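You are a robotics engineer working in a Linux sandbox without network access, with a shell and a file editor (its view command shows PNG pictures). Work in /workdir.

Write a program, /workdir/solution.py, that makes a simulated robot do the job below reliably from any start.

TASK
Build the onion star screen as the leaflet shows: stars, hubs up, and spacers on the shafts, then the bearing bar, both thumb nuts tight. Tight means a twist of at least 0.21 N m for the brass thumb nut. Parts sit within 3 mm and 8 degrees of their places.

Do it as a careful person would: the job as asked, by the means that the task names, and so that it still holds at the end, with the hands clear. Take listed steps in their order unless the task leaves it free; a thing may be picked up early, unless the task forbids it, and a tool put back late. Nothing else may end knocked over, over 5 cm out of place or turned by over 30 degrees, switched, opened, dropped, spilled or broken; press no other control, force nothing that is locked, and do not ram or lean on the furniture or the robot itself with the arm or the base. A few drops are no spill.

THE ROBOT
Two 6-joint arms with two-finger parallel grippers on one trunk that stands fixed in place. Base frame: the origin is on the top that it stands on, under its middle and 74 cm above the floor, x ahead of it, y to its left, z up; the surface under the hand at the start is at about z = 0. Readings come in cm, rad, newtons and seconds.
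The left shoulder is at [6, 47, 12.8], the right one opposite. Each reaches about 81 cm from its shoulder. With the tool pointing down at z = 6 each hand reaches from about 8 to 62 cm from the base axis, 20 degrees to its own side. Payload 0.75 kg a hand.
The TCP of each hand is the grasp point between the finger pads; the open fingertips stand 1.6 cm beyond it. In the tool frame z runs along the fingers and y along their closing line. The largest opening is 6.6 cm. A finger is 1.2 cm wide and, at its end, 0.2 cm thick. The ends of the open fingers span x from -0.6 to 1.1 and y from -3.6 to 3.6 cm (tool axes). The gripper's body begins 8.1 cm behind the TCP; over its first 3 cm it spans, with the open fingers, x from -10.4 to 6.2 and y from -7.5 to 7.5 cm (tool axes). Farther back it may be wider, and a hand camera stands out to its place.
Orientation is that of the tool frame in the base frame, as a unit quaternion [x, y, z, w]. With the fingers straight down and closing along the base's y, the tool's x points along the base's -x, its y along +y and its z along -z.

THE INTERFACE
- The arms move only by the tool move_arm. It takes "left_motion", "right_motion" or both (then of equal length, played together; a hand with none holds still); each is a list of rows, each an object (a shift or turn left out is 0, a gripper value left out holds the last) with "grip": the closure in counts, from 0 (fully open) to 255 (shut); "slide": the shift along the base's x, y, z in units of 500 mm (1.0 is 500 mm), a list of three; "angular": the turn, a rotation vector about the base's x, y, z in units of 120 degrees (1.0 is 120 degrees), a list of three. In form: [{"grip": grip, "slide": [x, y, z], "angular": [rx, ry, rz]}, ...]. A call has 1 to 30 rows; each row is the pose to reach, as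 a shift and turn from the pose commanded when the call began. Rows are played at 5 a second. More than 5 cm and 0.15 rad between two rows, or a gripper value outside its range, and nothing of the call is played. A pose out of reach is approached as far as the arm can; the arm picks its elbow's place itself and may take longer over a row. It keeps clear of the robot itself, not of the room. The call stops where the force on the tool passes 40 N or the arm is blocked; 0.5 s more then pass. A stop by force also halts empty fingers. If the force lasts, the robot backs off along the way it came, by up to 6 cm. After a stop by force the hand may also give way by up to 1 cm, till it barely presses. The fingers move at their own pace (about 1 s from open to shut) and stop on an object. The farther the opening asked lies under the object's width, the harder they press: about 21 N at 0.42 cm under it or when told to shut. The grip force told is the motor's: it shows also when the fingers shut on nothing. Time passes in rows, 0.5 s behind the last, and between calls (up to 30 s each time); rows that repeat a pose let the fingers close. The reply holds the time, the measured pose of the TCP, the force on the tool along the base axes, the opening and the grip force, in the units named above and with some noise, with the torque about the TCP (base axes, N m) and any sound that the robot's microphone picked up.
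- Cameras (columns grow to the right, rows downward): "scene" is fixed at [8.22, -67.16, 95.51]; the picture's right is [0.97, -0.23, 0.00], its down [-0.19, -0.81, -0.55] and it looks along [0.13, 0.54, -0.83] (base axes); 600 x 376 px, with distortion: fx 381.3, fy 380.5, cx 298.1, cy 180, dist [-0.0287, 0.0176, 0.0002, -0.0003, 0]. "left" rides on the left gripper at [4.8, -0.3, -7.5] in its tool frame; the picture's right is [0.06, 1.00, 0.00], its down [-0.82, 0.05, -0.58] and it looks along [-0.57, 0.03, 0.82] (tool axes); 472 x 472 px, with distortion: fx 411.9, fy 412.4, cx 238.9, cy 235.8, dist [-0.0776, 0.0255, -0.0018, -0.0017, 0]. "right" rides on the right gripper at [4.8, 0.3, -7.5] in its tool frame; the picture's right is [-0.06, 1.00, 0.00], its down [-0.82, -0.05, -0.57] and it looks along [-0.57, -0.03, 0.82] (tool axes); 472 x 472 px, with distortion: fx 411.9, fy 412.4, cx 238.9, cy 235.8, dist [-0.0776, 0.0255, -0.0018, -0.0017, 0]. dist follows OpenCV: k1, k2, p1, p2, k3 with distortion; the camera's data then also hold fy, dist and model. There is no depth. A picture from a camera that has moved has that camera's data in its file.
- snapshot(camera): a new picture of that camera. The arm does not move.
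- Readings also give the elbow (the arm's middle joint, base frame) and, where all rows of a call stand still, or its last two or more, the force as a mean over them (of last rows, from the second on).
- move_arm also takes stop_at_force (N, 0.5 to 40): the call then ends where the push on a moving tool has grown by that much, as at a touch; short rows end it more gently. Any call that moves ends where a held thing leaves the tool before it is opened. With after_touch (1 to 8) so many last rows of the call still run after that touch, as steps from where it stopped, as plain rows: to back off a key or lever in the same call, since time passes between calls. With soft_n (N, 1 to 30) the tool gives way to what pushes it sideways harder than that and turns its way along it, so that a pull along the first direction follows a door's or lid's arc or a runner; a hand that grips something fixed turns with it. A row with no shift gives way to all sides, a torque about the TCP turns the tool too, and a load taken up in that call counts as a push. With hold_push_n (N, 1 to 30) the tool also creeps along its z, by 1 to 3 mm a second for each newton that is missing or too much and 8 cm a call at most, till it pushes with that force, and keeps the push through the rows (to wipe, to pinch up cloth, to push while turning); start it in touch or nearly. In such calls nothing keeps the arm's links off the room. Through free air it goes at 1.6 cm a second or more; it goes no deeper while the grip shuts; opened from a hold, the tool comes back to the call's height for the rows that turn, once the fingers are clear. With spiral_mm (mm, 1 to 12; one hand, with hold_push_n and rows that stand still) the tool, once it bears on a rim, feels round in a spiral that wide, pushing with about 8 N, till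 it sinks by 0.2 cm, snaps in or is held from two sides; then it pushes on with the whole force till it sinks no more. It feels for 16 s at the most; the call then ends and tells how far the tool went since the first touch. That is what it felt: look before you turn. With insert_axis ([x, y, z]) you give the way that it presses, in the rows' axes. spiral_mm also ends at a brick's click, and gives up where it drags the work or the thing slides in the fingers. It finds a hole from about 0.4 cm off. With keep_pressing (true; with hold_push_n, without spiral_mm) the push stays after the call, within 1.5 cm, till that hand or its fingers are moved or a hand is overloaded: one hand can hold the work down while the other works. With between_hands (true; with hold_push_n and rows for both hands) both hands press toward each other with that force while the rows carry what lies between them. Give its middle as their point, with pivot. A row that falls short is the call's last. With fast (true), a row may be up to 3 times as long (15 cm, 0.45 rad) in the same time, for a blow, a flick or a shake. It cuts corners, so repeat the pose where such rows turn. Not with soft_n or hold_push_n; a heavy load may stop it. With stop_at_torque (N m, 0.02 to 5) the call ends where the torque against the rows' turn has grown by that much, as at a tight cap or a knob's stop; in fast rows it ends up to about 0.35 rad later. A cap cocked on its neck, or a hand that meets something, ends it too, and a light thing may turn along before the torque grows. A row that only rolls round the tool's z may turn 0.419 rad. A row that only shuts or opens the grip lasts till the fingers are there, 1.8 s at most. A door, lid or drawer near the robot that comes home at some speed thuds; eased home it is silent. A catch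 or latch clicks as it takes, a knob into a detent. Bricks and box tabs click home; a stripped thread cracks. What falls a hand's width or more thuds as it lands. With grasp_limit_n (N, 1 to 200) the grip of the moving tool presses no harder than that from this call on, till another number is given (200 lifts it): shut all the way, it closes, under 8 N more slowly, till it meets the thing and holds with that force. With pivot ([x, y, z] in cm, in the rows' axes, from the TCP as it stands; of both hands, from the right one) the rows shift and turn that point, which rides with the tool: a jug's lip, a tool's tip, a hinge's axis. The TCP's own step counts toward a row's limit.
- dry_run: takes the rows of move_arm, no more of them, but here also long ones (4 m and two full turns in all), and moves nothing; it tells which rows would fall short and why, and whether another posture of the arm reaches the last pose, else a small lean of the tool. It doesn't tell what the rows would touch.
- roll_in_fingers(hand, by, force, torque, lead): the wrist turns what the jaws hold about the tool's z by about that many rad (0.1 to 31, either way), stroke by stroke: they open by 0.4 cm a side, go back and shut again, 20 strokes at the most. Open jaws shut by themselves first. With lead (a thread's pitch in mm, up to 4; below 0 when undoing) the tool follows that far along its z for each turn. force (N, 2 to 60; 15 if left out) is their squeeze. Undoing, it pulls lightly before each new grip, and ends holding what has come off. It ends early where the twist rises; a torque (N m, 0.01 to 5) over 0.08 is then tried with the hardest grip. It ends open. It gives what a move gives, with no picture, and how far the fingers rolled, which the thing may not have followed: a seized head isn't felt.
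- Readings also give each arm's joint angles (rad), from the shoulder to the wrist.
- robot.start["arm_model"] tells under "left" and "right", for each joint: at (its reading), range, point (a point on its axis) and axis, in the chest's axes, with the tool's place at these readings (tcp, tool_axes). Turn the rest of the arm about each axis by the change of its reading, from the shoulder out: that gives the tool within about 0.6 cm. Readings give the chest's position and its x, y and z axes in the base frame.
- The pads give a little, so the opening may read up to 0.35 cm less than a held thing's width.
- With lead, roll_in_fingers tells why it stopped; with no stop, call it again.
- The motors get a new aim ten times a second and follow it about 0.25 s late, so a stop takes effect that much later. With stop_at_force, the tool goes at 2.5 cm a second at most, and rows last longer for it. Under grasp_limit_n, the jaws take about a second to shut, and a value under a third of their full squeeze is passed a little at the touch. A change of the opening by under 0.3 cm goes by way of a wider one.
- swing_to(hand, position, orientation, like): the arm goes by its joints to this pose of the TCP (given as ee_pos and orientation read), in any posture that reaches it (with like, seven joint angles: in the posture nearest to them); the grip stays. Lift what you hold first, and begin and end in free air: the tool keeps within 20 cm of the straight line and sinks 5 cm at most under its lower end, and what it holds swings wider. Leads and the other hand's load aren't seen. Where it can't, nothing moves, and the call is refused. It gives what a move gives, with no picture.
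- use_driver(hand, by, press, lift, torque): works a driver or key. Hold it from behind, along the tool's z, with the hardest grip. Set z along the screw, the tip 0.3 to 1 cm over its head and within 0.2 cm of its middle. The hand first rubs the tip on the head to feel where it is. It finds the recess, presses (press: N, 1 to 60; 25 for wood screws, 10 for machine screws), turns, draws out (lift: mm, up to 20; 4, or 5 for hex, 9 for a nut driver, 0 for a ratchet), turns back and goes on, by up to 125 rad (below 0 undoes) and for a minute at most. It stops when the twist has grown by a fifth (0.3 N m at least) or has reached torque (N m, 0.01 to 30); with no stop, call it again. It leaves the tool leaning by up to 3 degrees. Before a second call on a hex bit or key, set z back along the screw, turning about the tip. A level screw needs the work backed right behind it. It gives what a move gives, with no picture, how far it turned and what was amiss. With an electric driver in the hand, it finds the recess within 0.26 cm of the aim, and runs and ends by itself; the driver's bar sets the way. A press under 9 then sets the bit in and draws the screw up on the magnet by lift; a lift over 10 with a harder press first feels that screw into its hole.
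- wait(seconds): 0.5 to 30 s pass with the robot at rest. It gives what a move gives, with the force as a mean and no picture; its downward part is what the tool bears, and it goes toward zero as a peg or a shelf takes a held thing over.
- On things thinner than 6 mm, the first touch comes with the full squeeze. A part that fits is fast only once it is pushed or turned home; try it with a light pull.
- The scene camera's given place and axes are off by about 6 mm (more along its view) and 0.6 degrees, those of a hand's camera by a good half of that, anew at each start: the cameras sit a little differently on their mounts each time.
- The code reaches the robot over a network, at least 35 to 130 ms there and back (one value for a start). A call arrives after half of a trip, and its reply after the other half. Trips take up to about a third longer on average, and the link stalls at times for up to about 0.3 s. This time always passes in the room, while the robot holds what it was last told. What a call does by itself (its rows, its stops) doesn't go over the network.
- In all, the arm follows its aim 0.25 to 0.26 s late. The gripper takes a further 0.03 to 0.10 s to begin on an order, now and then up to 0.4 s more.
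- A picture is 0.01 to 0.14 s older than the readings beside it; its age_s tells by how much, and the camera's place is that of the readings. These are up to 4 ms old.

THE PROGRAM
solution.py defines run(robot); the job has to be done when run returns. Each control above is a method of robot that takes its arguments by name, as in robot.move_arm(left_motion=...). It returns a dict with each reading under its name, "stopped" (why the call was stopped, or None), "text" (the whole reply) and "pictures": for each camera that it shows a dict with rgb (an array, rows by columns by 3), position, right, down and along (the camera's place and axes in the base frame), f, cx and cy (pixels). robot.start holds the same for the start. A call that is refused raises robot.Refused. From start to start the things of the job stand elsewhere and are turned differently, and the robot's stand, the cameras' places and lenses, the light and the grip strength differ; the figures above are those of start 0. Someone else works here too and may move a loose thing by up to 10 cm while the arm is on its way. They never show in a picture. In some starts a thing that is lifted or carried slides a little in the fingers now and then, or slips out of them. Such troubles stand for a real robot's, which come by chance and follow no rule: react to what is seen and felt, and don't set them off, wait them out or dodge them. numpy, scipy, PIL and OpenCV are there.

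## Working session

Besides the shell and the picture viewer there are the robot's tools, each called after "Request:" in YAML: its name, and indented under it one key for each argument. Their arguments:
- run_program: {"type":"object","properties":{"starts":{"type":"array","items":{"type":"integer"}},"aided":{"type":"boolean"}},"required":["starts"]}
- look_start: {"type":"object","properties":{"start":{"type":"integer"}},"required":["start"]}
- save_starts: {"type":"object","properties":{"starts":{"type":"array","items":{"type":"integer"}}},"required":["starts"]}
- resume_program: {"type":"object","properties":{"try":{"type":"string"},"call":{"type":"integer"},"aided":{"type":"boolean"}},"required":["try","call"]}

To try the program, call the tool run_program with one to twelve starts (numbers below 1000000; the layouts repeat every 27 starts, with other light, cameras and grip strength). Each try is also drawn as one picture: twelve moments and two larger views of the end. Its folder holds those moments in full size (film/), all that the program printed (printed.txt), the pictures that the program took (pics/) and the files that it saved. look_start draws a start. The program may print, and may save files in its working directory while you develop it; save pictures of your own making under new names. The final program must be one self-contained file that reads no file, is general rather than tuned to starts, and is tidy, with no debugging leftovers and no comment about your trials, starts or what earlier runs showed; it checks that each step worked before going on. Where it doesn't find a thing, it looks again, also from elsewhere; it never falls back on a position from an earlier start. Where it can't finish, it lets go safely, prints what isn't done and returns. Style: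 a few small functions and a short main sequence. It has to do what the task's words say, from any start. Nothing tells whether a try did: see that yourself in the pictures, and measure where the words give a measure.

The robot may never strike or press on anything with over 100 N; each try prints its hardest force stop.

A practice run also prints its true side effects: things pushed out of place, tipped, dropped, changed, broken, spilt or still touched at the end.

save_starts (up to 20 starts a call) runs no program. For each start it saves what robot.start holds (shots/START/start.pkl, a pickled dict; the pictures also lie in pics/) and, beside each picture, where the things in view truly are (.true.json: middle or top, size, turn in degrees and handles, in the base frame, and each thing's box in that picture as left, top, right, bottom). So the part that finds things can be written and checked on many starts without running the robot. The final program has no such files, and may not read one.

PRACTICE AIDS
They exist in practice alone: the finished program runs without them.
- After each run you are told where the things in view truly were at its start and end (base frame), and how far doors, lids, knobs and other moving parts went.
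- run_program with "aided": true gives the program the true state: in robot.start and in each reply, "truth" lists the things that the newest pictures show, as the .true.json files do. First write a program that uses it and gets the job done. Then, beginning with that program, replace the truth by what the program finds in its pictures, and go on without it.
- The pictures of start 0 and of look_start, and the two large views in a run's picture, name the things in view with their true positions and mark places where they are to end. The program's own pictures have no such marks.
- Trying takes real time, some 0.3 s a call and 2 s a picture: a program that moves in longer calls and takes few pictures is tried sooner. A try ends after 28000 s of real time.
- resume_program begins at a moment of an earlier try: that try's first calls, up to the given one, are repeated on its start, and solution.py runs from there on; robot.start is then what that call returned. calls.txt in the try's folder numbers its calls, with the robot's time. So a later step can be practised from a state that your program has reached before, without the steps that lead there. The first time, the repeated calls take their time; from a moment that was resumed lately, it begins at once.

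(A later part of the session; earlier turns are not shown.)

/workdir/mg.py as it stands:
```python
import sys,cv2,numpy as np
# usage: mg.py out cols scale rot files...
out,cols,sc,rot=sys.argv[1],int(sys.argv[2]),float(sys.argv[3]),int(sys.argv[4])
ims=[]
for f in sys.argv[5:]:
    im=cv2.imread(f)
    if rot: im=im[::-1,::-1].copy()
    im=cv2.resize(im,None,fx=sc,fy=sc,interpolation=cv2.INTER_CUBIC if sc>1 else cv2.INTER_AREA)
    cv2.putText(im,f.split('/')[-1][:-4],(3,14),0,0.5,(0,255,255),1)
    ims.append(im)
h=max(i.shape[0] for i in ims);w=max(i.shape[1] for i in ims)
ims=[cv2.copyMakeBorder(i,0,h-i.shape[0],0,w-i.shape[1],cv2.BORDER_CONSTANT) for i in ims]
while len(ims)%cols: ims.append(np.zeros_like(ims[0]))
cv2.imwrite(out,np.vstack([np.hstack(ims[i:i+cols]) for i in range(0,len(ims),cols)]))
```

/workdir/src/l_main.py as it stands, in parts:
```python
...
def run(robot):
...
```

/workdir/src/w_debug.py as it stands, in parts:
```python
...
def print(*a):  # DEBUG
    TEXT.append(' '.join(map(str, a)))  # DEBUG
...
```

View /workdir/view/a.png

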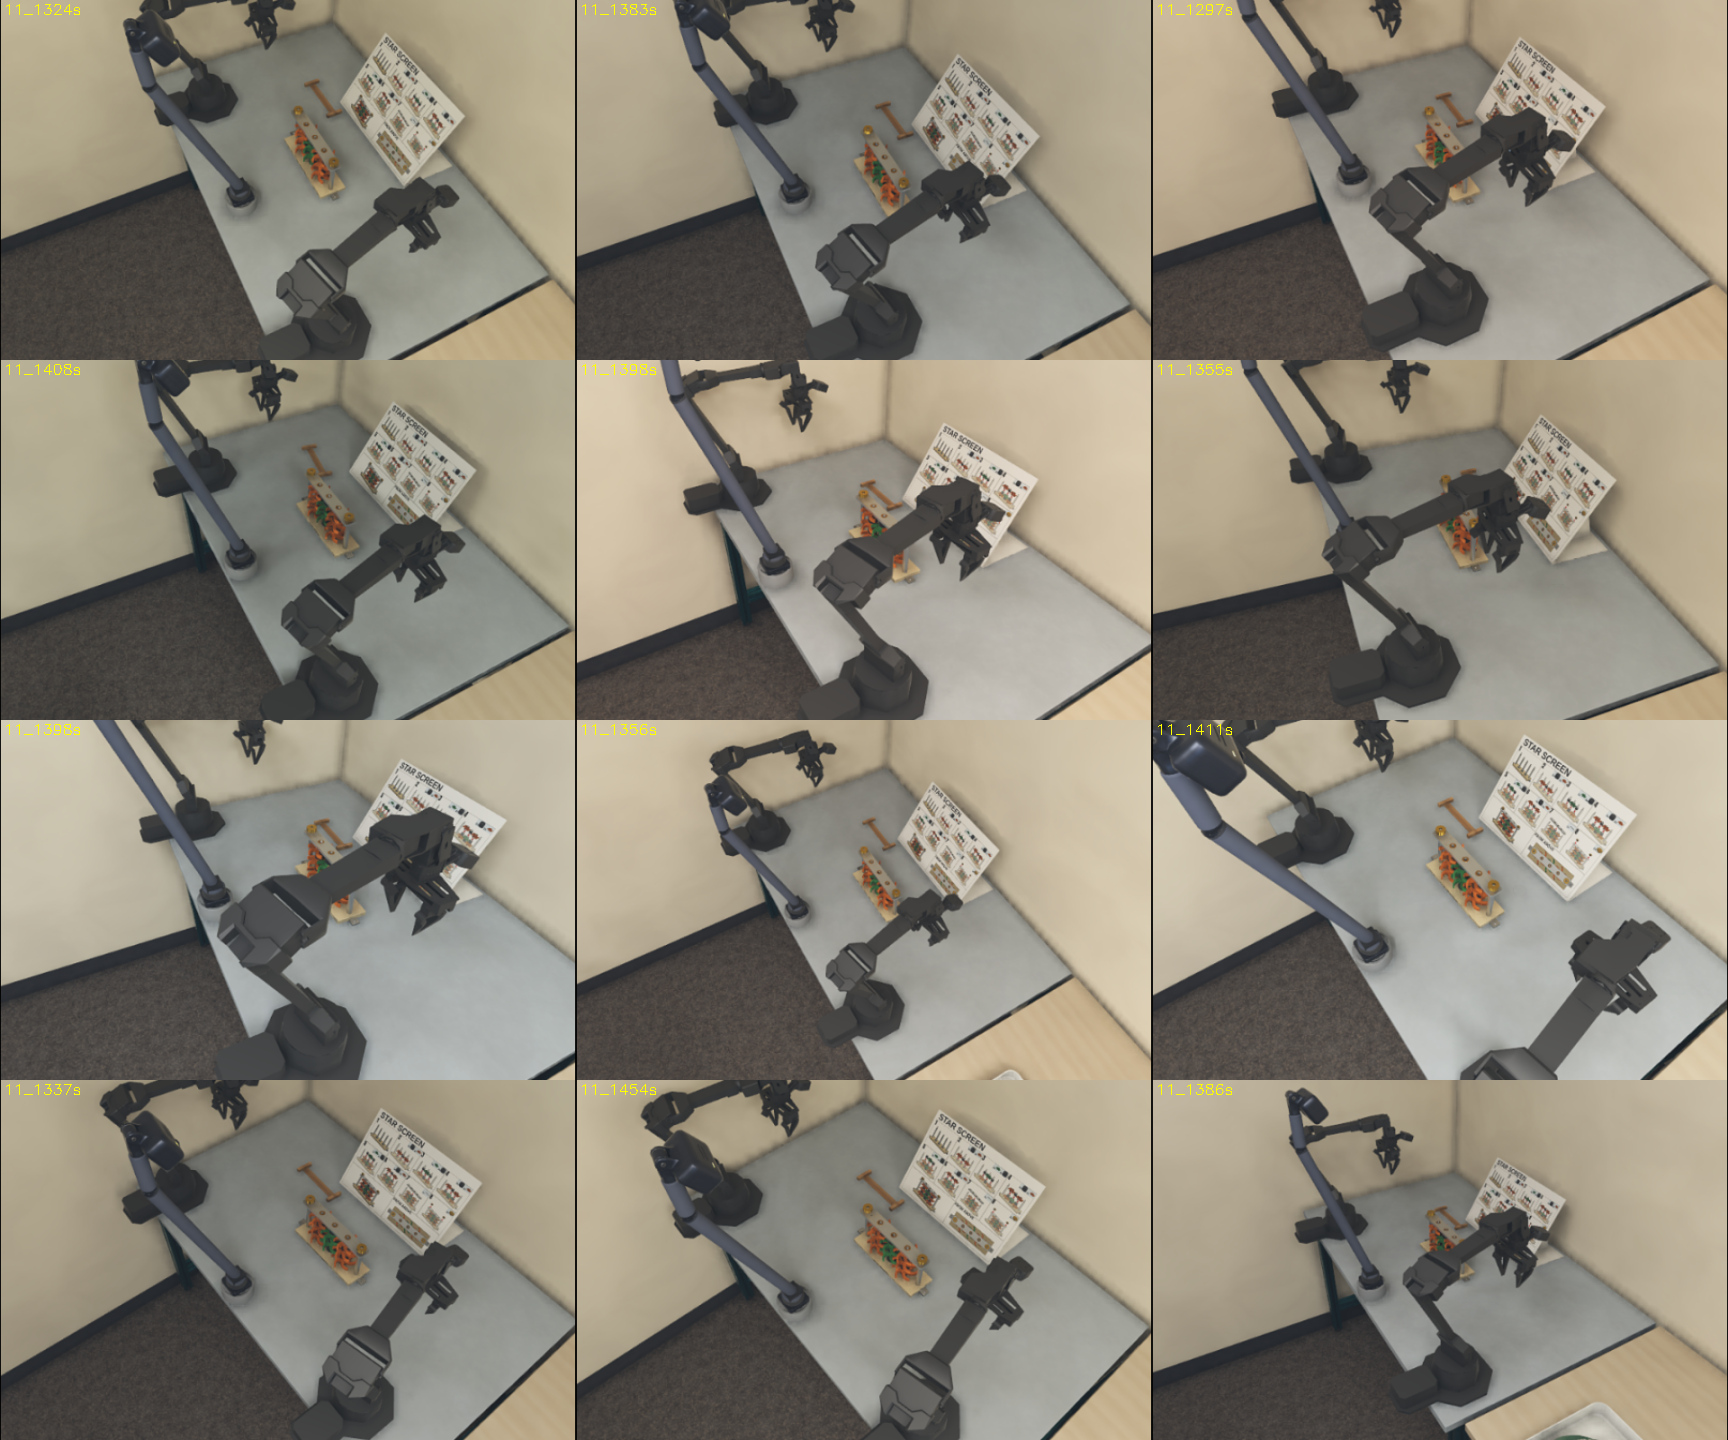

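```bash
cd /workdir && for s in 76 78 80 85; do ls runs/038_start$s/pics/*.png | tail -22 | xargs -n1 basename | tr '\n' ' '; echo; done; tail -30 runs/038_start76/calls.txt
```

```text
609_right.png 615_right.png 624_left.png 629_left.png 642_left.png 644_left.png 649_left.png 653_left.png 655_left.png 659_left.png 674_left.png 677_left.png 684_left.png 690_left.png 696_left.png 703_left.png 709_left.png 715_left.png 722_left.png 729_left.png 735_left.png 743_left.png 
656_right.png 663_right.png 672_left.png 676_left.png 689_left.png 691_left.png 696_left.png 700_left.png 702_left.png 705_left.png 719_left.png 722_left.png 729_left.png 735_left.png 743_left.png 750_left.png 758_left.png 765_left.png 771_left.png 778_left.png 784_left.png 792_left.png 
640_right.png 644_right.png 655_right.png 659_left.png 664_left.png 668_left.png 670_left.png 674_left.png 690_left.png 693_left.png 700_left.png 706_left.png 715_left.png 722_left.png 728_left.png 735_left.png 742_left.png 748_left.png 755_left.png 762_left.png 770_left.png 776_left.png 
680_left.png 682_left.png 686_left.png 690_left.png 697_left.png 699_left.png 704_left.png 708_left.png 710_left.png 712_left.png 727_left.png 730_left.png 739_left.png 745_left.png 751_left.png 757_left.png 763_left.png 770_left.png 777_left.png 783_left.png 791_left.png 797_left.png 
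663 1241.5 s move_arm
664 1243.3 s move_arm
665 1246.1 s move_arm
666 1246.2 s snapshot
667 1247.8 s move_arm
668 1249.2 s move_arm
669 1256.0 s move_arm
670 1257.6 s move_arm
671 1260.1 s move_arm
672 1260.2 s snapshot
673 1261.8 s move_arm
674 1263.2 s move_arm
675 1270.4 s move_arm
676 1272.0 s move_arm
677 1273.8 s move_arm
678 1273.8 s snapshot
679 1275.5 s move_arm
680 1277.0 s move_arm
681 1278.6 s move_arm
682 1280.0 s move_arm
683 1281.9 s move_arm
684 1283.5 s move_arm
685 1284.2 s move_arm
686 1284.3 s snapshot
687 1286.0 s move_arm
688 1287.3 s move_arm
689 1288.5 s move_arm
690 1290.1 s move_arm
691 1291.2 s move_arm
692 1297.5 s move_arm
```

```bash
cd /workdir && sed -n '/^def check_top/,/^def /p' solution.py | head -5; grep -n "^def \|^class " solution.py | tail -40; tail -120 solution.py
```

```text
1138:def first_of(options):
1142:def travel(bench, arm, goals, body=None):
1153:def park(bench, but=None):
1159:def look_at(bench, arm, target, distance, heading):
1167:def inspect(bench, arm, part, heading):
1182:def nearest_arm(bench, place):
1186:def look_for_missing(bench, arm, goals):
1201:def lookouts(bench):
1217:def seek(bench):
1226:def approach(bench, plan):
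1248:def holds(arm, width):
1253:def catch_up(arm, level):
1262:def pick(bench, plan):
1277:def measure_hold(arm, kind, hold):
1289:def load_of(kind, hold):
1294:def bring(bench, arm, seat, hold):
1311:def let_go(arm, width, rise):
1316:def set_down(bench, plan, pose):
1326:def put_back(bench, plan):
1343:def height_of(arm, hold):
1347:def lower(arm, pose, hold, heights, enough, wiggle):
1362:def put_over(bench, arm, seat, hold, heights, enough, wiggle):
1372:def circling(radius, turn=0.0):
1376:def check_seat(bench, arm, seat):
1394:def slide_on(bench, arm, seat, hold):
1405:def lay_on(bench, arm, seat, hold):
1412:def roll(arm, angle, step, way=SLACK, **options):
1420:def start_on(bench, arm, seat, hold):
1432:def sight_nut(arm, seat, heights):
1440:def stroke(arm, seat, height, wrist, angle, torque):
1456:def tighten(arm, seat, height):
1472:def screw_down(bench, arm, seat):
1492:def seats_of(frame):
1502:def plans_aside(bench, part):
1506:def rank(bench, seat, part):
1513:def plans_for(bench, seat):
1534:def carry_out(bench, plan):
1551:def fill(bench, seat):
1575:def prepare(arms):
1583:def run(robot):
    park(bench, but=arm)
    travel(bench, arm, [raised(placing(arm, bench.relief(), seat, hold)[1] @ hold, HOVER + 0.3)])
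    pose = sight_nut(arm, seat, (0.0, 0.7, 1.2))
    if pose is not None:
        try:
            tighten(arm, seat, pose[2, 3] - seat.pose[2, 3])
        finally:
            let_go(arm, NUT.width, HOVER + 0.3)
    return pose is not None


# ---------------------------------------------------------------- the job

EVEN_LAYER = ((SPACER, SHAFTS[1]), (ORANGE_STAR, SHAFTS[0]), (ORANGE_STAR, SHAFTS[2]))
ODD_LAYER = ((SPACER, SHAFTS[0]), (SPACER, SHAFTS[2]), (GREEN_STAR, SHAFTS[1]))


def seats_of(frame):
    """The leaflet's steps: five layers of stars and spacers, the bar, the nuts."""
    seats, bar_top = [], POST_TOP + BAR_HEIGHT
    for number, layer in enumerate([EVEN_LAYER, ODD_LAYER] * 2 + [EVEN_LAYER]):
        z = COLLAR_TOP + number * HUB_HEIGHT
        seats += [Seat(kind, frame @ shift(0, y, z), SHAFT_TOP - z) for kind, y in layer]
    seats.append(Seat(BAR, raised(frame, POST_TOP), STUD_TOP - POST_TOP))
    return seats + [Seat(NUT, frame @ shift(0, y, bar_top), STUD_TOP - bar_top) for y in POSTS]


def plans_aside(bench, part):
    return (plan_transfer(bench.arms, bench.relief(part), part, place) for place in free_places(bench, part)[:5])


def rank(bench, seat, part):
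    """Spacers close to the frame go first, while the stacks are low; each side's parts go to that side."""
    x, y, _ = apply(inv(bench.frame), part.middle)
    side = np.sign(round((inv(bench.frame) @ seat.pose)[1, 3]))
    return part.kind is not SPACER or np.hypot(x, max(0, abs(y) - 7)) > 10, -side * y if side else abs(y)


def plans_for(bench, seat):
    """Plans that lead toward filling a seat, the best first, with None for those that can't be made.
    Fallen parts are seen to first; as a last resort, the neighbours of a needed part are put aside."""
    for part in bench.loose:
        if not part.upright:
            yield plan_righting(bench, bench.arms, part)
        elif part.fallen:
            yield plan_transfer(bench.arms, bench.relief(part), part, seat) if part.kind is seat.kind else None
            yield from plans_aside(bench, part)
    parts, awkward = [part for part in bench.loose if part.kind is seat.kind and part.upright], []
    parts.sort(key=partial(rank, bench, seat))
    for plan in filter(None, (plan_transfer(bench.arms, bench.relief(part), part, seat) for part in parts)):
        yield plan if plan.cost < 8 else None
        awkward.append(plan)
    yield from (plan_by_way_of_table(bench, part, seat) for part in parts)
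    yield from awkward
    for part, other in sorted(itertools.permutations(bench.loose, 2), key=lambda pair: Part.distance(*pair)):
        if part.kind is seat.kind and other.kind is not BAR and other.upright and other.distance(part) < 9:
            yield from plans_aside(bench, other)


def carry_out(bench, plan):
    """Take a plan's part to its seat. If that fails with the part still in the hand, it is put back."""
    plan = approach(bench, plan)
    arm, seat, kind = plan.arm, plan.seat, plan.seat.kind
    try:
        hold = pick(bench, plan)
        if seat.on_frame:
            {BAR: lay_on, NUT: start_on}.get(kind, slide_on)(bench, arm, seat, measure_hold(arm, kind, hold))
        else:
            set_down(bench, plan, placing(arm, bench.relief(), seat, plan.hold)[1])
    except Trouble:
        if arm.holding:
            arm.shunned.append(arm.pose())
            put_back(bench, plan)
        raise


def fill(bench, seat):
    """Get a part onto the seat, going on from whatever is seen after any trouble. False if that doesn't succeed."""
    plan, patience, confirm = None, 16, screw_down if seat.kind is NUT else check_seat
    while patience > 0:
        patience -= 1
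        try:
            if seat.kind not in bench.missing():
                plan = first_of(plans_for(bench, seat))
                if plan is None:
                    bench.forget_around(seat.kind)
                    raise Trouble(f"no {seat.kind.name} can be reached")
                carry_out(bench, plan)
            elif plan and plan.seat is seat and confirm(bench, plan.arm, seat):
                bench.fitted.append(Part(seat.kind, seat.pose))
                return True
            else:
                seek(bench)
                patience -= 3 * (seat.kind in bench.missing())
        except Trouble as trouble:
            print(f"Trying again: {trouble}.")
            bench.busy.shunned += [bench.busy.pose()] + ([plan.grasp] if plan else [])
    return False


def prepare(arms):
    """Survey the bench, from other places if that doesn't work. None if the frame isn't found."""
    for offset in (shift(), shift(-2, 0, 3), shift(2, 0, 2)):
        with suppress(Trouble):
            return survey(arms, offset)
    return None


def run(robot):
    bench = prepare([Arm(robot, "left"), Arm(robot, "right")])
    if bench is None:
        print("Not done: the frame wasn't found, so nothing is built.")
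        return
    seats = seats_of(bench.frame)
    while seats and fill(bench, seats[0]):
        seats.pop(0)
    with suppress(Trouble):
        park(bench)
    if seats:
        print("Not done: still to be fitted are", ", ".join(seat.kind.name for seat in seats))
```

```bash
cd /workdir && python mg.py view/a.png 6 0.6 1 $(for s in 76 78 80 85; do ls runs/038_start$s/pics/*.png | tail -12 | sed -n '1p;2p;3p;5p;8p;12p'; done)
```

```text
(no output)
```

View /workdir/view/a.png

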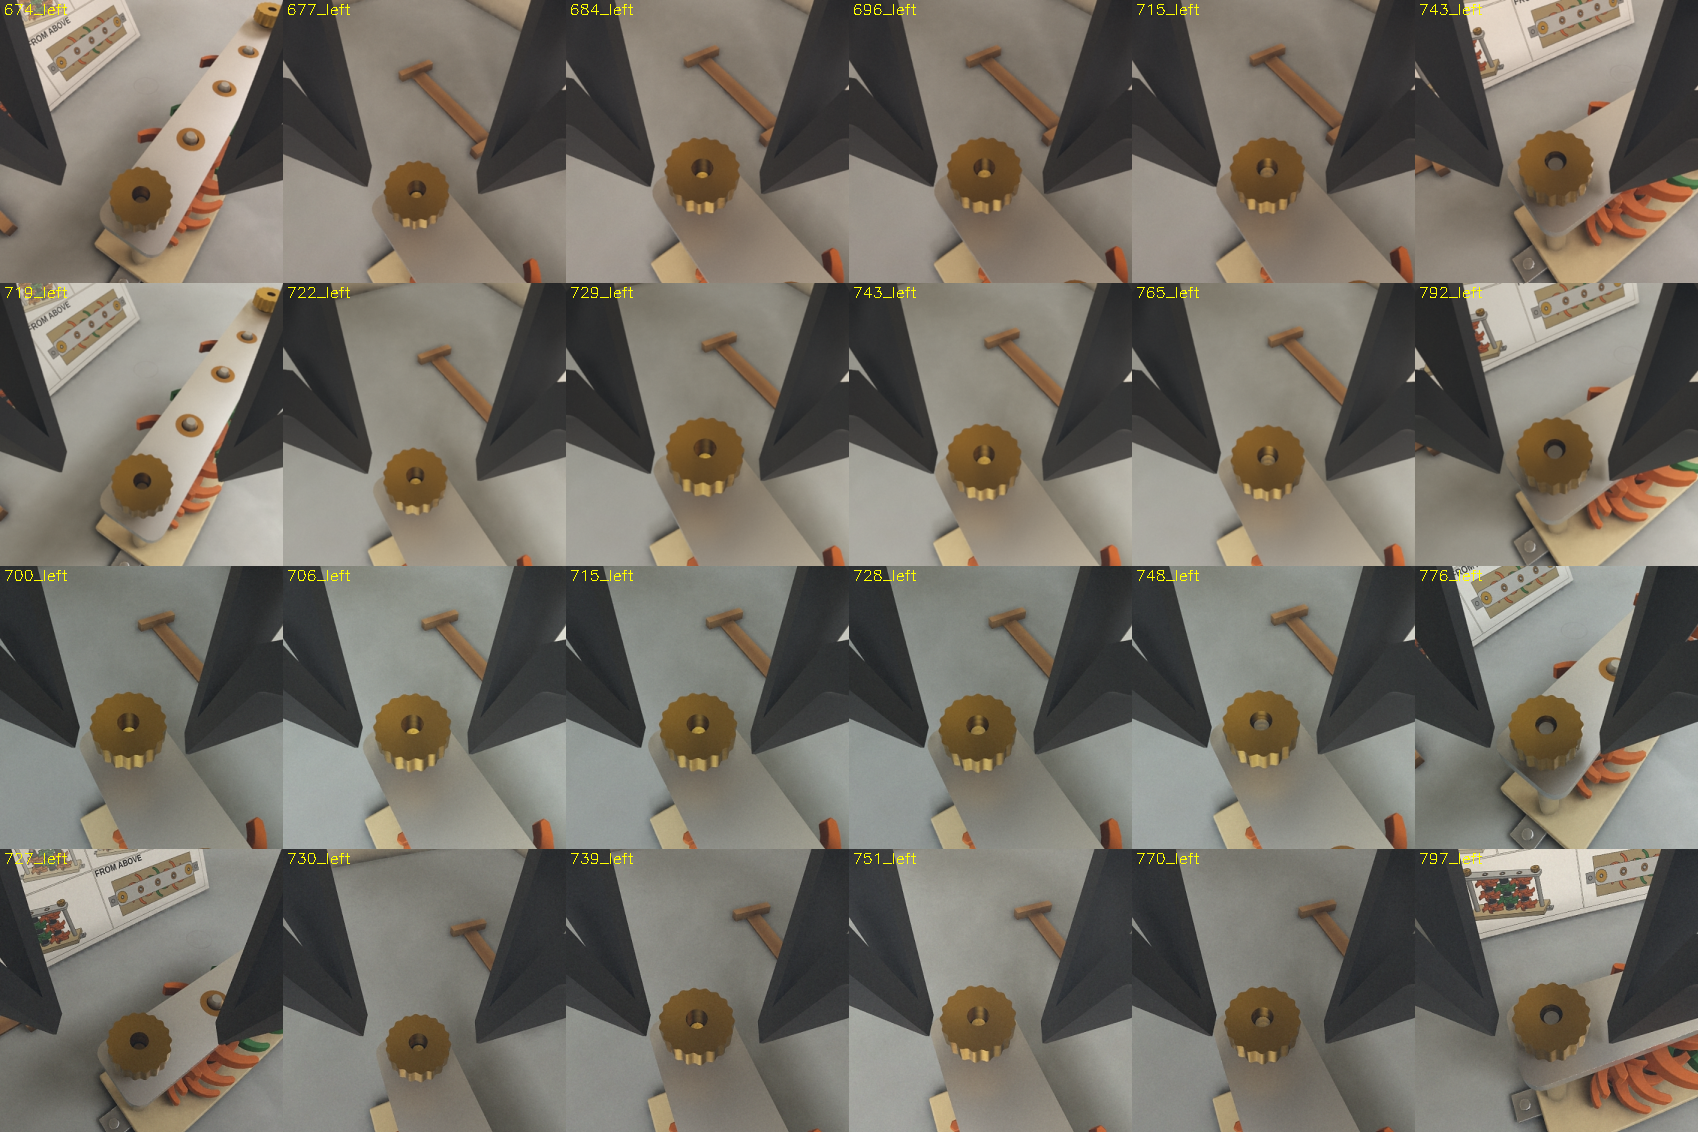

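```bash
cd /workdir && python - <<'E'
import glob,subprocess,os
fs=[]
for s in range(74,86):
    r=sorted(glob.glob(f'runs/038_start{s}/pics/*_right.png'))
    print(s,[os.path.basename(x)[:3] for x in r[-8:]])
    fs+=r[-3:] if s in(76,78,80,85) else []
for s in range(74,86):
    r=sorted(glob.glob(f'runs/038_start{s}/pics/*_right.png'))
    fs+=r[-1:]
subprocess.run(['python','mg.py','view/a.png','6','0.6','1']+fs)
E
```

```text
74 ['583', '589', '596', '602', '608', '614', '621', '627']
75 ['608', '615', '622', '628', '634', '642', '646', '657']
76 ['571', '577', '583', '590', '596', '602', '609', '615']
77 ['624', '631', '637', '643', '649', '656', '660', '672']
78 ['619', '625', '631', '638', '644', '650', '656', '663']
79 ['632', '638', '644', '650', '657', '664', '668', '678']
80 ['607', '614', '620', '627', '633', '640', '644', '655']
81 ['614', '620', '626', '632', '639', '645', '651', '657']
82 ['632', '638', '645', '651', '657', '665', '670', '681']
83 ['597', '603', '609', '615', '623', '630', '634', '644']
84 ['631', '637', '644', '650', '656', '663', '667', '678']
85 ['613', '619', '625', '631', '638', '644', '650', '656']
```

View /workdir/view/a.png

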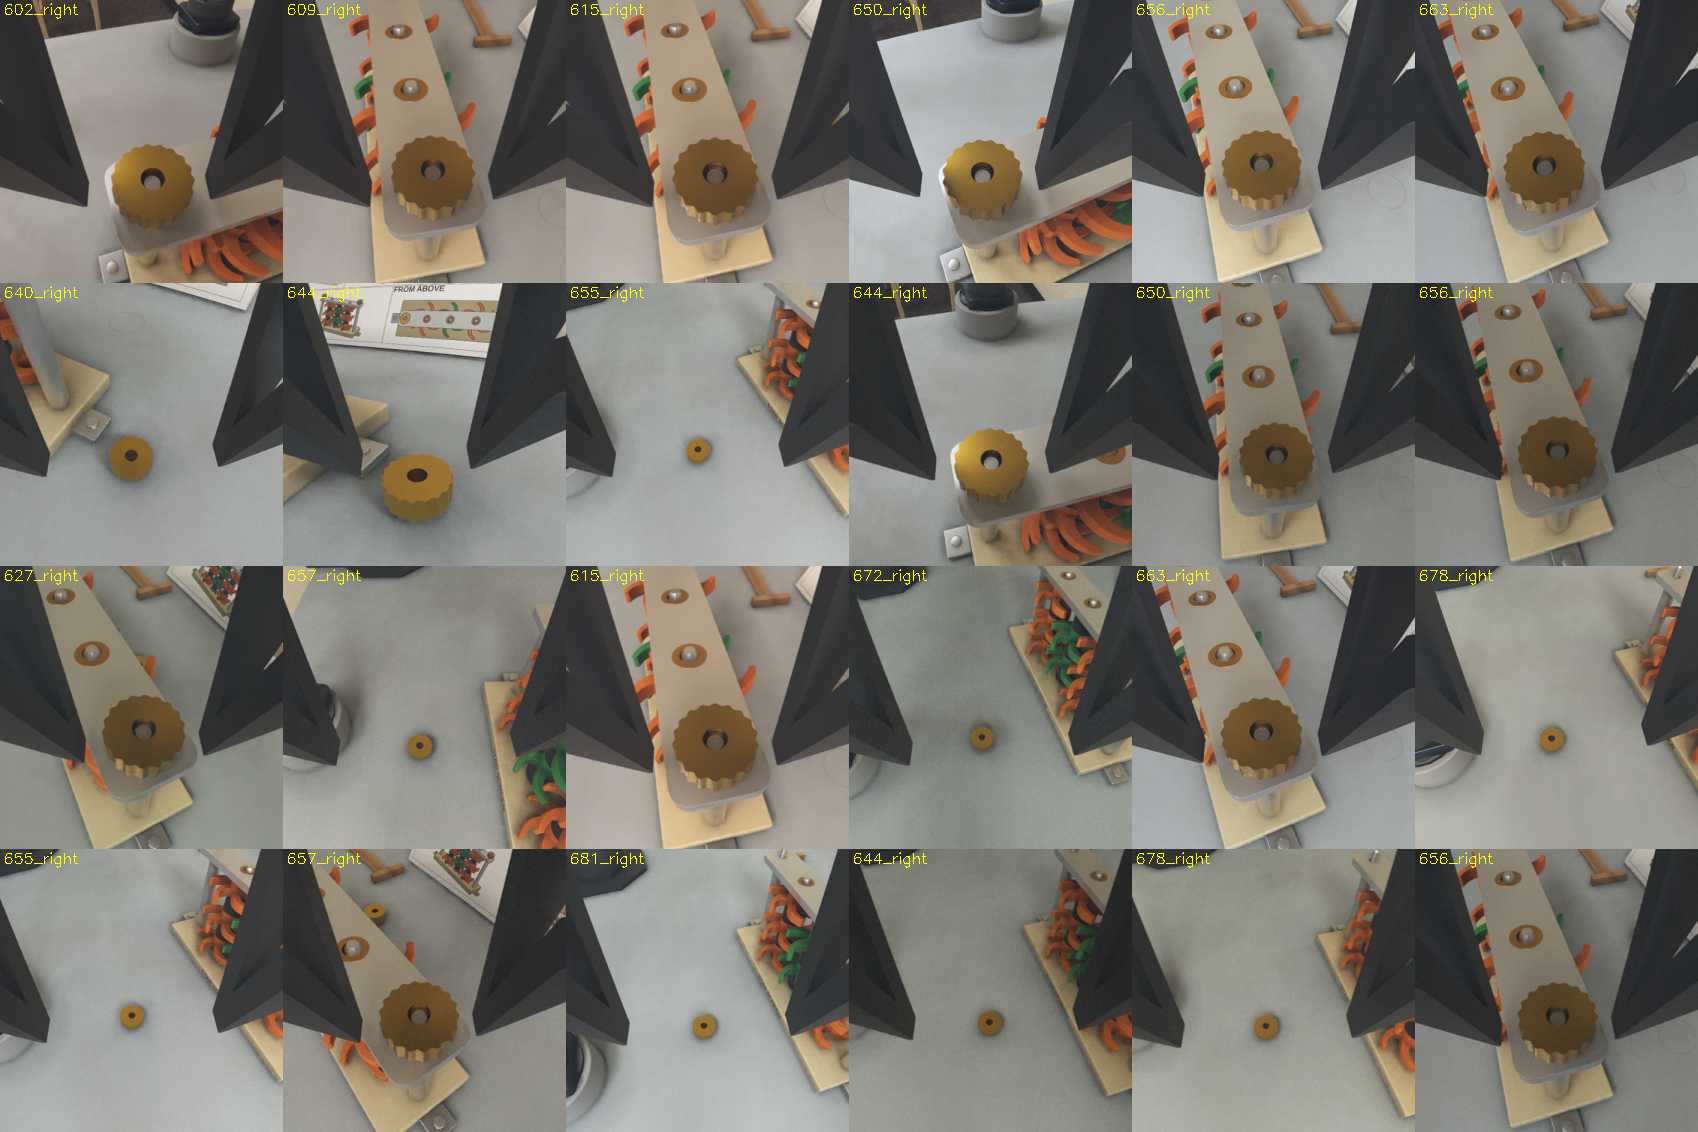

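```bash
cd /workdir && grep -n "stopped on its way" -B22 -A8 solution.py; head -20 runs/038_start82/calls.txt; grep -v "move_arm$\|snapshot$" runs/038_start82/calls.txt | head; ls runs/038_start82/pics/*.png | wc -l; ls runs/038_start82/pics/*.png | xargs -n1 basename | sed 's/.png//; s/_left/L/; s/_right/R/; s/_scene/S/' | tr '\n' ' '
```

```text
1127-    if frame is None:
1128-        raise Trouble("the frame isn't seen well enough")
1129-    views = [arm.view(view.picture, view.reading, view.width) for arm, view in overviews + shots]
1130-    bench = Bench(arms, frame, find_leaflet([view for view in views[:len(overviews)] if 33 < view.camera[0, 3] < 41]))
1131-    for view, kind in itertools.product([view for view in views if view.camera[2, 2] < -0.75], KIT):
1132-        bench.search(view, kind)
1133-    for bar in bench.known(BAR):
1134-        bench.bar_rest = bar.pose
1135-    return bench
1136-
1137-
1138-def first_of(options):
1139-    return next(filter(None, options), None)
1140-
1141-
1142-def travel(bench, arm, goals, body=None):
1143-    """Go to the first of the goals that can be got to. Without a body, the hand goes open and empty."""
1144-    relief, opening, bench.busy = bench.relief(), WIDE_OPEN if body is None else None, arm
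1145-    way = first_of(relief.route(arm, goal, hand_body(opening) if opening else body) for goal in goals)
1146-    if way is None:
1147-        raise Trouble("there is no free way for the arm")
1148-    if not arm.move(*way, opening=opening):
1149:        raise Trouble("the arm was stopped on its way")
1150-    arm.rebase()
1151-
1152-
1153-def park(bench, but=None):
1154-    for arm in bench.arms:
1155-        if arm is not but and norm((arm.pose() - parking(arm))[:3, 3]) > 5:
1156-            travel(bench, arm, [parking(arm)])
1157-
1 2.2 s move_arm
2 3.8 s move_arm
3 7.5 s move_arm
4 7.6 s snapshot
5 12.9 s move_arm
6 13.1 s snapshot
7 15.5 s move_arm
8 15.7 s snapshot
9 19.7 s move_arm
10 19.9 s snapshot
11 24.9 s move_arm
12 25.1 s snapshot
13 28.7 s move_arm
14 28.8 s snapshot
15 31.3 s move_arm
16 31.4 s snapshot
17 35.9 s move_arm
18 36.0 s snapshot
19 38.7 s move_arm
20 38.8 s snapshot
176
000L 000R 000S 005L 008L 010L 013L 016L 018L 021L 023L 026L 028L 030L 033L 035L 037L 040L 044R 047R 049R 052R 055R 057R 060R 062R 065R 067R 069R 072R 074R 076R 079R 083L 088L 092L 095L 097L 110L 113R 118R 122R 125R 127R 139R 143L 147L 152L 154L 157L 160L 162L 174L 179R 183R 188R 191R 193R 206R 210L 214L 219L 221L 223L 233L 235L 239L 243L 246L 248L 257L 259L 264L 268L 270L 274L 287L 290R 295R 300R 302R 305R 318R 321L 325L 330L 333L 335L 346L 349R 353R 359R 361R 365R 377R 380L 385L 389L 391L 393L 401L 405R 409R 413R 415R 418R 429R 433L 437L 442L 444L 447L 459L 462R 466R 470R 472R 476R 486R 489L 493L 497L 500L 502L 510L 512L 517L 521L 524L 526L 529L 531L 533L 537L 541L 543L 548L 557L 561R 565R 569R 571R 574R 587R 591R 598R 605R 612R 620R 626R 632R 638R 645R 651R 657R 665R 670R 681R 684L 688L 692L 694L 697L 712L 715L 721L 728L 734L 741L 747L 753L 759L 766L 772L 778L 784L 
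```

```bash
cd /workdir && python mg.py view/a.png 4 0.6 1 runs/038_start80/pics/{614,620,627,633}_right.png; cat resume.py; cat build.sh
```

```text
# resume.py run_start check [extra files]: builds solution.py that starts from a checkpoint
import pickle,sys,os,base64,zlib,glob
r,s=sys.argv[1].split('_');d=glob.glob('/workdir/runs/%03d_start%s'%(int(r),s))[0]
C=pickle.load(open(d+'/checks.pkl','rb')) if os.path.exists(d+'/checks.pkl') else pickle.load(open(d+'/log.pkl','rb'))[2]
c=C[int(sys.argv[2])]
open('/tmp/res.py','w').write('import base64,zlib\nRESUME[0]=pickle.loads(zlib.decompress(base64.b64decode(%r)))\n'%base64.b64encode(zlib.compress(pickle.dumps(c))))
os.system('./build.sh /tmp/res.py '+' '.join(sys.argv[3:]));print(os.path.basename(d),'call',c['call'],c['name'])
#!/bin/bash
cd /workdir; cat src/[a-w]_*.py $@ > solution.py; python -c "import ast;ast.parse(open('solution.py').read())"; wc -l solution.py
```

View /workdir/view/a.png

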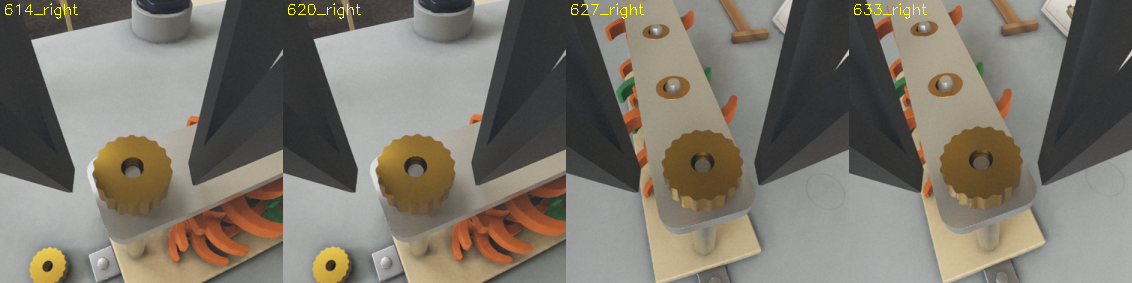

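```bash
cd /workdir && python mg.py view/a.png 6 0.6 1 runs/038_start82/pics/{143,147,152,154,157,160,162,174,210,214,219,221,223,233,235,239,243,246,248,257,259,264,268,287}_left.png; grep -n "    def move" -A32 solution.py; grep -n "    def play" -A32 solution.py
```

```text
493:    def move(self, *poses, stride=2.6, **options):
494-        return self.play(self.line(poses, stride), **options)
495-
496-    def grip(self, opening, **options):
497-        self.play([self.goal] * 4, opening, **options)
498-
499-    def settle(self, pose, tolerance, points=((0, 0, 1.6),)):
500-        """Come down on a pose in free air, again and again, until the points of the tool are where they should be."""
501-        for attempt in range(10):
502-            self.move(raised(pose, 0.6), raised(pose, 0.6), raised(pose, 0.3), pose, stride=1.5)
503-            miss = apply(self.pose(), points) - apply(pose, points)
504-            if norm(miss * [1, 1, 0.35], axis=1).max() < tolerance:
505-                break
506-            self.rebase(0.35 if attempt else 0.7)
507-
508-    def view(self, picture, reading, width):
509-        reading = reading.copy()
510-        reading[:3, :3] = (camera_pose(picture) @ inv(self.given_mount))[:3, :3]
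511-        view = View(picture, self.pose(reading) @ self.mount(), self.white)
512-        view.reading, view.width = reading, width
513-        for side in (1, -1):
514-            view = view.without((FINGER + [0, width / 2, 0]) * [1, side, 1], self.pose(reading))
515-        return view
516-
517-    def look(self):
518-        picture = self.robot.snapshot(camera=self.side)["pictures"][self.side]
519-        return self.view(picture, self.reading, self.width)
520-
521-
522-# ---------------------------------------------------------------- finding things by colour and shape
523-
524-CELL = 0.2
525-
443:    def play(self, path, opening=None, way=None, **options):
444-        """Run through a list of joint angles. False if the arm was stopped or fell short."""
445-        for first in range(0, len(path), 30):
446-            rows, start, before = [], self.command(), (self.goal, self.way)
447-            skew = self.asked @ start[:3, :3].T
448-            for q in path[first:first + 30]:
449-                self.way = np.clip(self.way + (q - self.goal) / 0.0005, -1, 1) if way is None else way
450-                self.goal = q
451-                pose = self.command()
452-                rows.append({"slide": list((pose - start)[:3, 3] / 50),
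453-                             "angular": list(skew @ to_twist(pose @ inv(start))[3:] / (120 * DEG))})
454-                if opening is not None:
455-                    rows[-1]["grip"] = round(255 * (1 - opening / WIDE_OPEN))
456-            try:
457-                self.note(self.robot.move_arm(**{self.side + "_motion": rows}, **options))
458-            except self.robot.Refused as refusal:
459-                self.goal, self.way = before
460-                raise Trouble(f"a move was refused ({refusal})") from refusal
461-            self.asked = skew @ pose[:3, :3]
462-            if self.reply["stopped"] or "out of reach" in self.reply["text"]:
463-                self.way, self.asked = SLACK, self.reading[:3, :3]
464-                self.rebase()
465-                return False
466-        return True
467-
468-    def leeway(self, pose):
469-        """How far the joints are from their limits at a pose; below 0 where it is out of reach."""
470-        q = inverse(self.shoulder, pose)
471-        read = q - self.offsets(q)
472-        elbow_y = self.shoulder[1] + UPPER_ARM * np.sin(q[1] + CRANK) * np.sin(q[0])
473-        return min(*(read - JOINT_LOW), *(JOINT_HIGH - read), (ELBOW_ROOM - elbow_y) / 20)
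474-
475-    def line(self, poses, stride):
```

View /workdir/view/a.png

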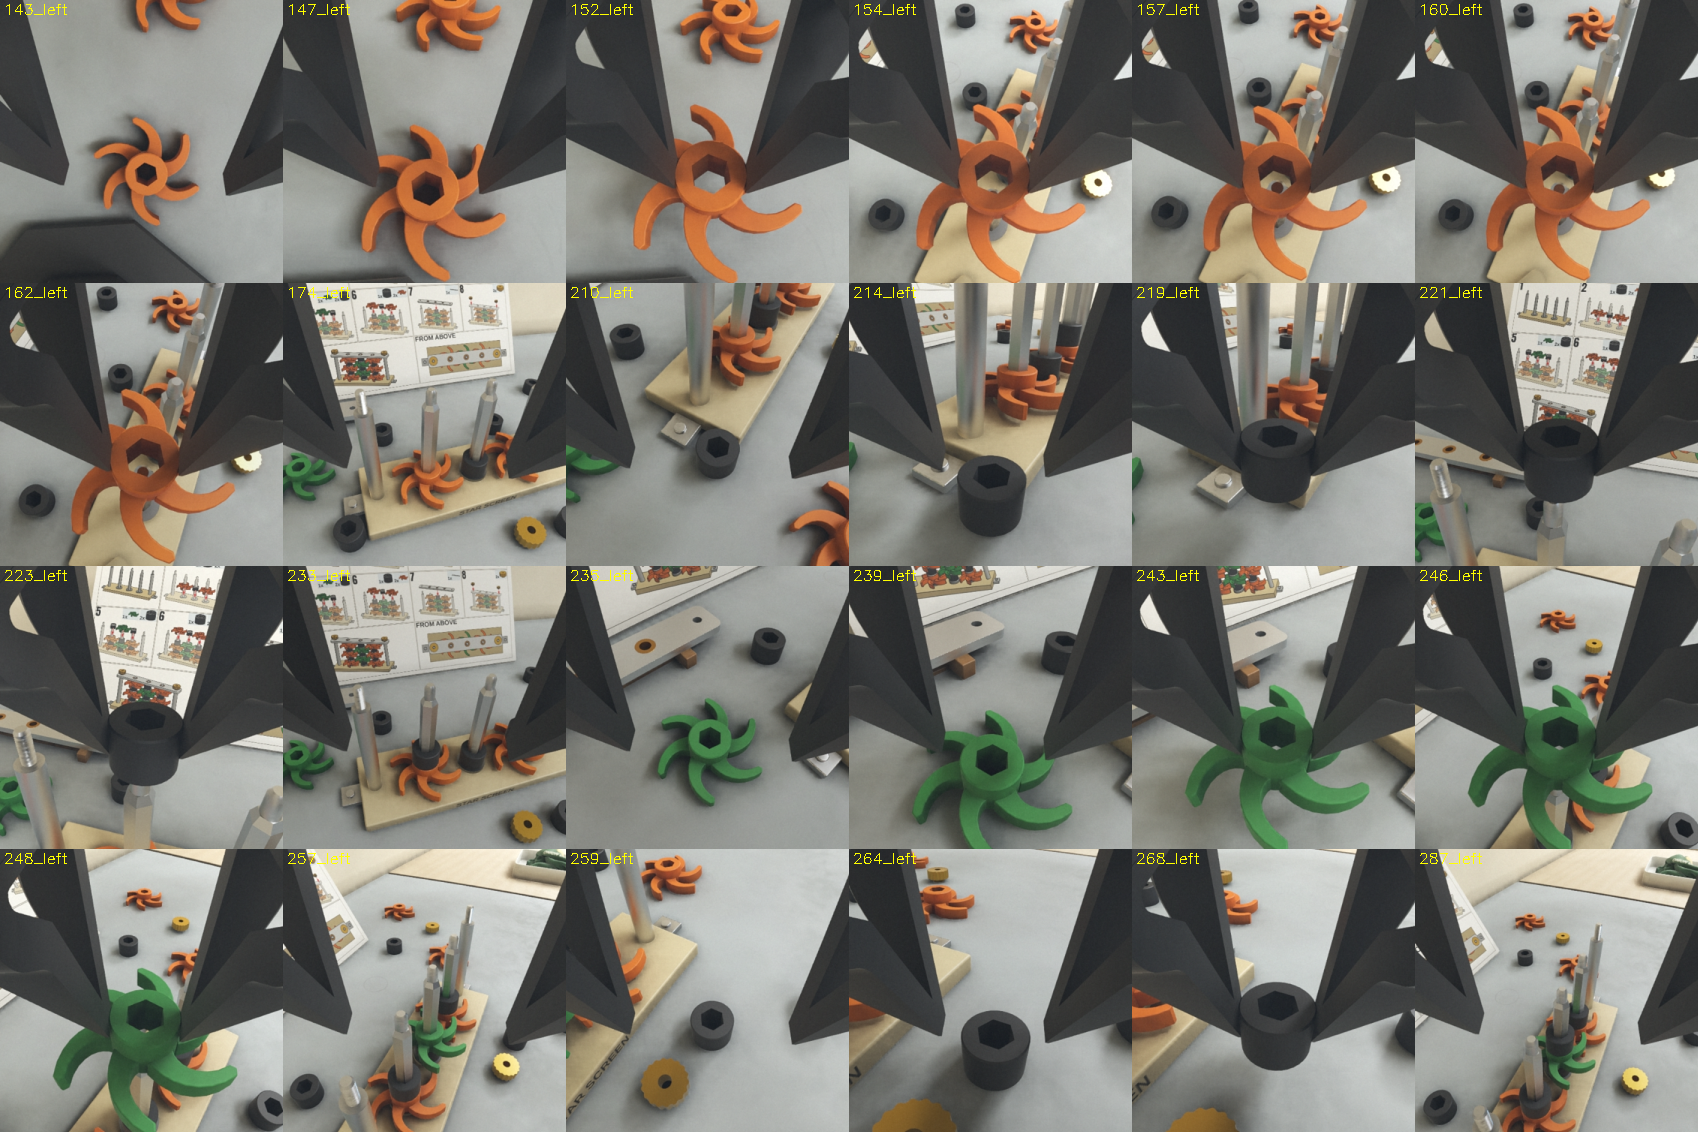

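```bash
cd /workdir && python mg.py view/a.png 6 0.6 1 runs/038_start82/pics/{489,493,497,500,502,510,512,517,521,524,526,529,531,533,537,541,543,548,557}_left.png runs/038_start82/pics/{561,565,569,571,574}_right.png; sed -n 1159,1182p solution.py; sed -n 1226,1310p solution.py
```

```text
def look_at(bench, arm, target, distance, heading):
    relief = bench.relief()
    park(bench, but=arm)
    travel(bench, arm, (pose for farther in (0, 6, 12)
                        for pose in viewpoints(arm, relief, target, distance + farther, heading)))
    return arm.look()


def inspect(bench, arm, part, heading):
    """Look at a loose part and its neighbours from close by. Gives the part as it is now."""
    view = look_at(bench, arm, part.middle + part.kind.middle, 24 if part.kind is BAR else 17, heading)
    bench.loose.remove(part)
    for kind in KIT:
        bench.search(view, kind)
    if part.kind in bench.missing():
        bench.search_fallen(view, part.kind, [part.pose] + guesses_at(view, part.kind, part.middle))
    for other in sorted(bench.loose, key=part.distance):
        if other.kind is part.kind and other.distance(part) < 2.0 and other.upright == part.upright:
            return other
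    arm.parted_at = part.pose
    raise Trouble(f"the {part.kind.name} isn't as it was")


def nearest_arm(bench, place):
def approach(bench, plan):
    """Bring the open fingers over a plan's part. Gives the plan as it stands after looking closely."""
    arm, kind = plan.arm, plan.part.kind
    part = inspect(bench, arm, plan.part, yaw_of(plan.grasp))
    if part.upright:
        plan = plan_transfer([arm], bench.relief(part), part, plan.seat)
    else:
        plan = plan_righting(bench, [arm], part)
    if plan is None:
        raise Trouble(f"the {kind.name} can't be taken as planned")
    arm.grip(plan.width + ROOM_TO_GRASP)
    travel(bench, arm, [raised(plan.grasp, HOVER + 0.6)], hand_body(plan.width + ROOM_TO_GRASP))
    arm.settle(raised(plan.grasp, HOVER - 0.6), 0.2)
    fit = fit_part(arm.look(), kind, part.pose, [0.3] * 3 + [0.05 if part.fallen else 0.004] * 2 + [0.05])
    moved = apply(fit.pose, kind.middle) - part.middle
    if fit.support > 0.6 and norm(moved[:2]) < 0.6:
        part.pose = shift(*moved) @ part.pose
    elif not part.fallen:
        raise Trouble(f"the {kind.name} has moved")
    return plan


def holds(arm, width):
    """Whether the fingers press on something of that width. The pads give a little."""
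    return arm.holding and -0.5 < arm.width - width < 0.1


def catch_up(arm, level):
    """Go on down while the tool lags above a level in free air. False if it is stopped."""
    for _ in range(3):
        lag = arm.pose()[2, 3] - level
        if lag > 0.2 and arm.force[2] < 7 and not arm.move(raised(arm.aim(), -min(lag, 0.4))):
            return False
    return True


def pick(bench, plan):
    """Take a plan's part. Gives the tool's pose in the part's frame as the fingers shut."""
    arm, name = plan.arm, plan.part.kind.name
    if not (arm.move(raised(plan.grasp, 1.2), plan.grasp, stride=0.7) and catch_up(arm, plan.grasp[2, 3])):
        arm.move(raised(plan.grasp, HOVER))
        raise Trouble(f"the fingers don't get down to the {name}")
    arm.grip(0)
    hold, arm.parted_at = inv(plan.part.pose) @ arm.pose(), plan.part.pose
    bench.loose.remove(plan.part)
    if not (arm.move(raised(plan.grasp, HOVER + 0.5), stride=1.0, stop_at_force=30) and arm.holding):
        let_go(arm, plan.width, HOVER)
        raise Trouble(f"the {name} doesn't come up with the fingers")
    return hold


def measure_hold(arm, kind, hold):
    """How the part really sits in the fingers."""
    view = arm.look()
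    tool = arm.pose(view.reading)
    fit = fit_part(view, kind, tool @ inv(hold), [0.3] * 3 + [0.05, 0.05, 0.1])
    if not arm.holding:
        raise Trouble(f"the {kind.name} isn't in the fingers")
    if fit.support < 0.55:
        raise Trouble(f"the {kind.name} sits askew in the fingers")
    return inv(fit.pose) @ tool


def load_of(kind, hold):
    """Points on the hand and on the part in it, in the tool frame."""
    return np.vstack([hand_body(kind.width), apply(inv(hold), kind.bulk)])


def bring(bench, arm, seat, hold):
    """Carry the part to just above its seat. Gives the part's pose on the seat, and the hold as it is then."""
    holes = [(0, y, 0) for y in (POSTS if seat.kind is BAR else (-1, 1))]
    tolerance = 0.1 if seat.kind in (BAR, NUT) else 0.15
    for _ in range(4):
        cost, pose = placing(arm, bench.relief(), seat, hold)
        if cost == np.inf:
            raise Trouble(f"the {seat.kind.name} sits askew in the fingers")
        travel(bench, arm, [raised(pose @ hold, seat.entry + 1.4)], load_of(seat.kind, hold))
        hold = measure_hold(arm, seat.kind, hold)
        arm.settle(raised(pose @ hold, seat.entry + 0.4), tolerance, apply(inv(hold), holes))
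        before, hold = hold, measure_hold(arm, seat.kind, hold)
        if abs(apply(before @ inv(hold), holes) - holes).max() < 0.08:
            break
    return pose, hold
```

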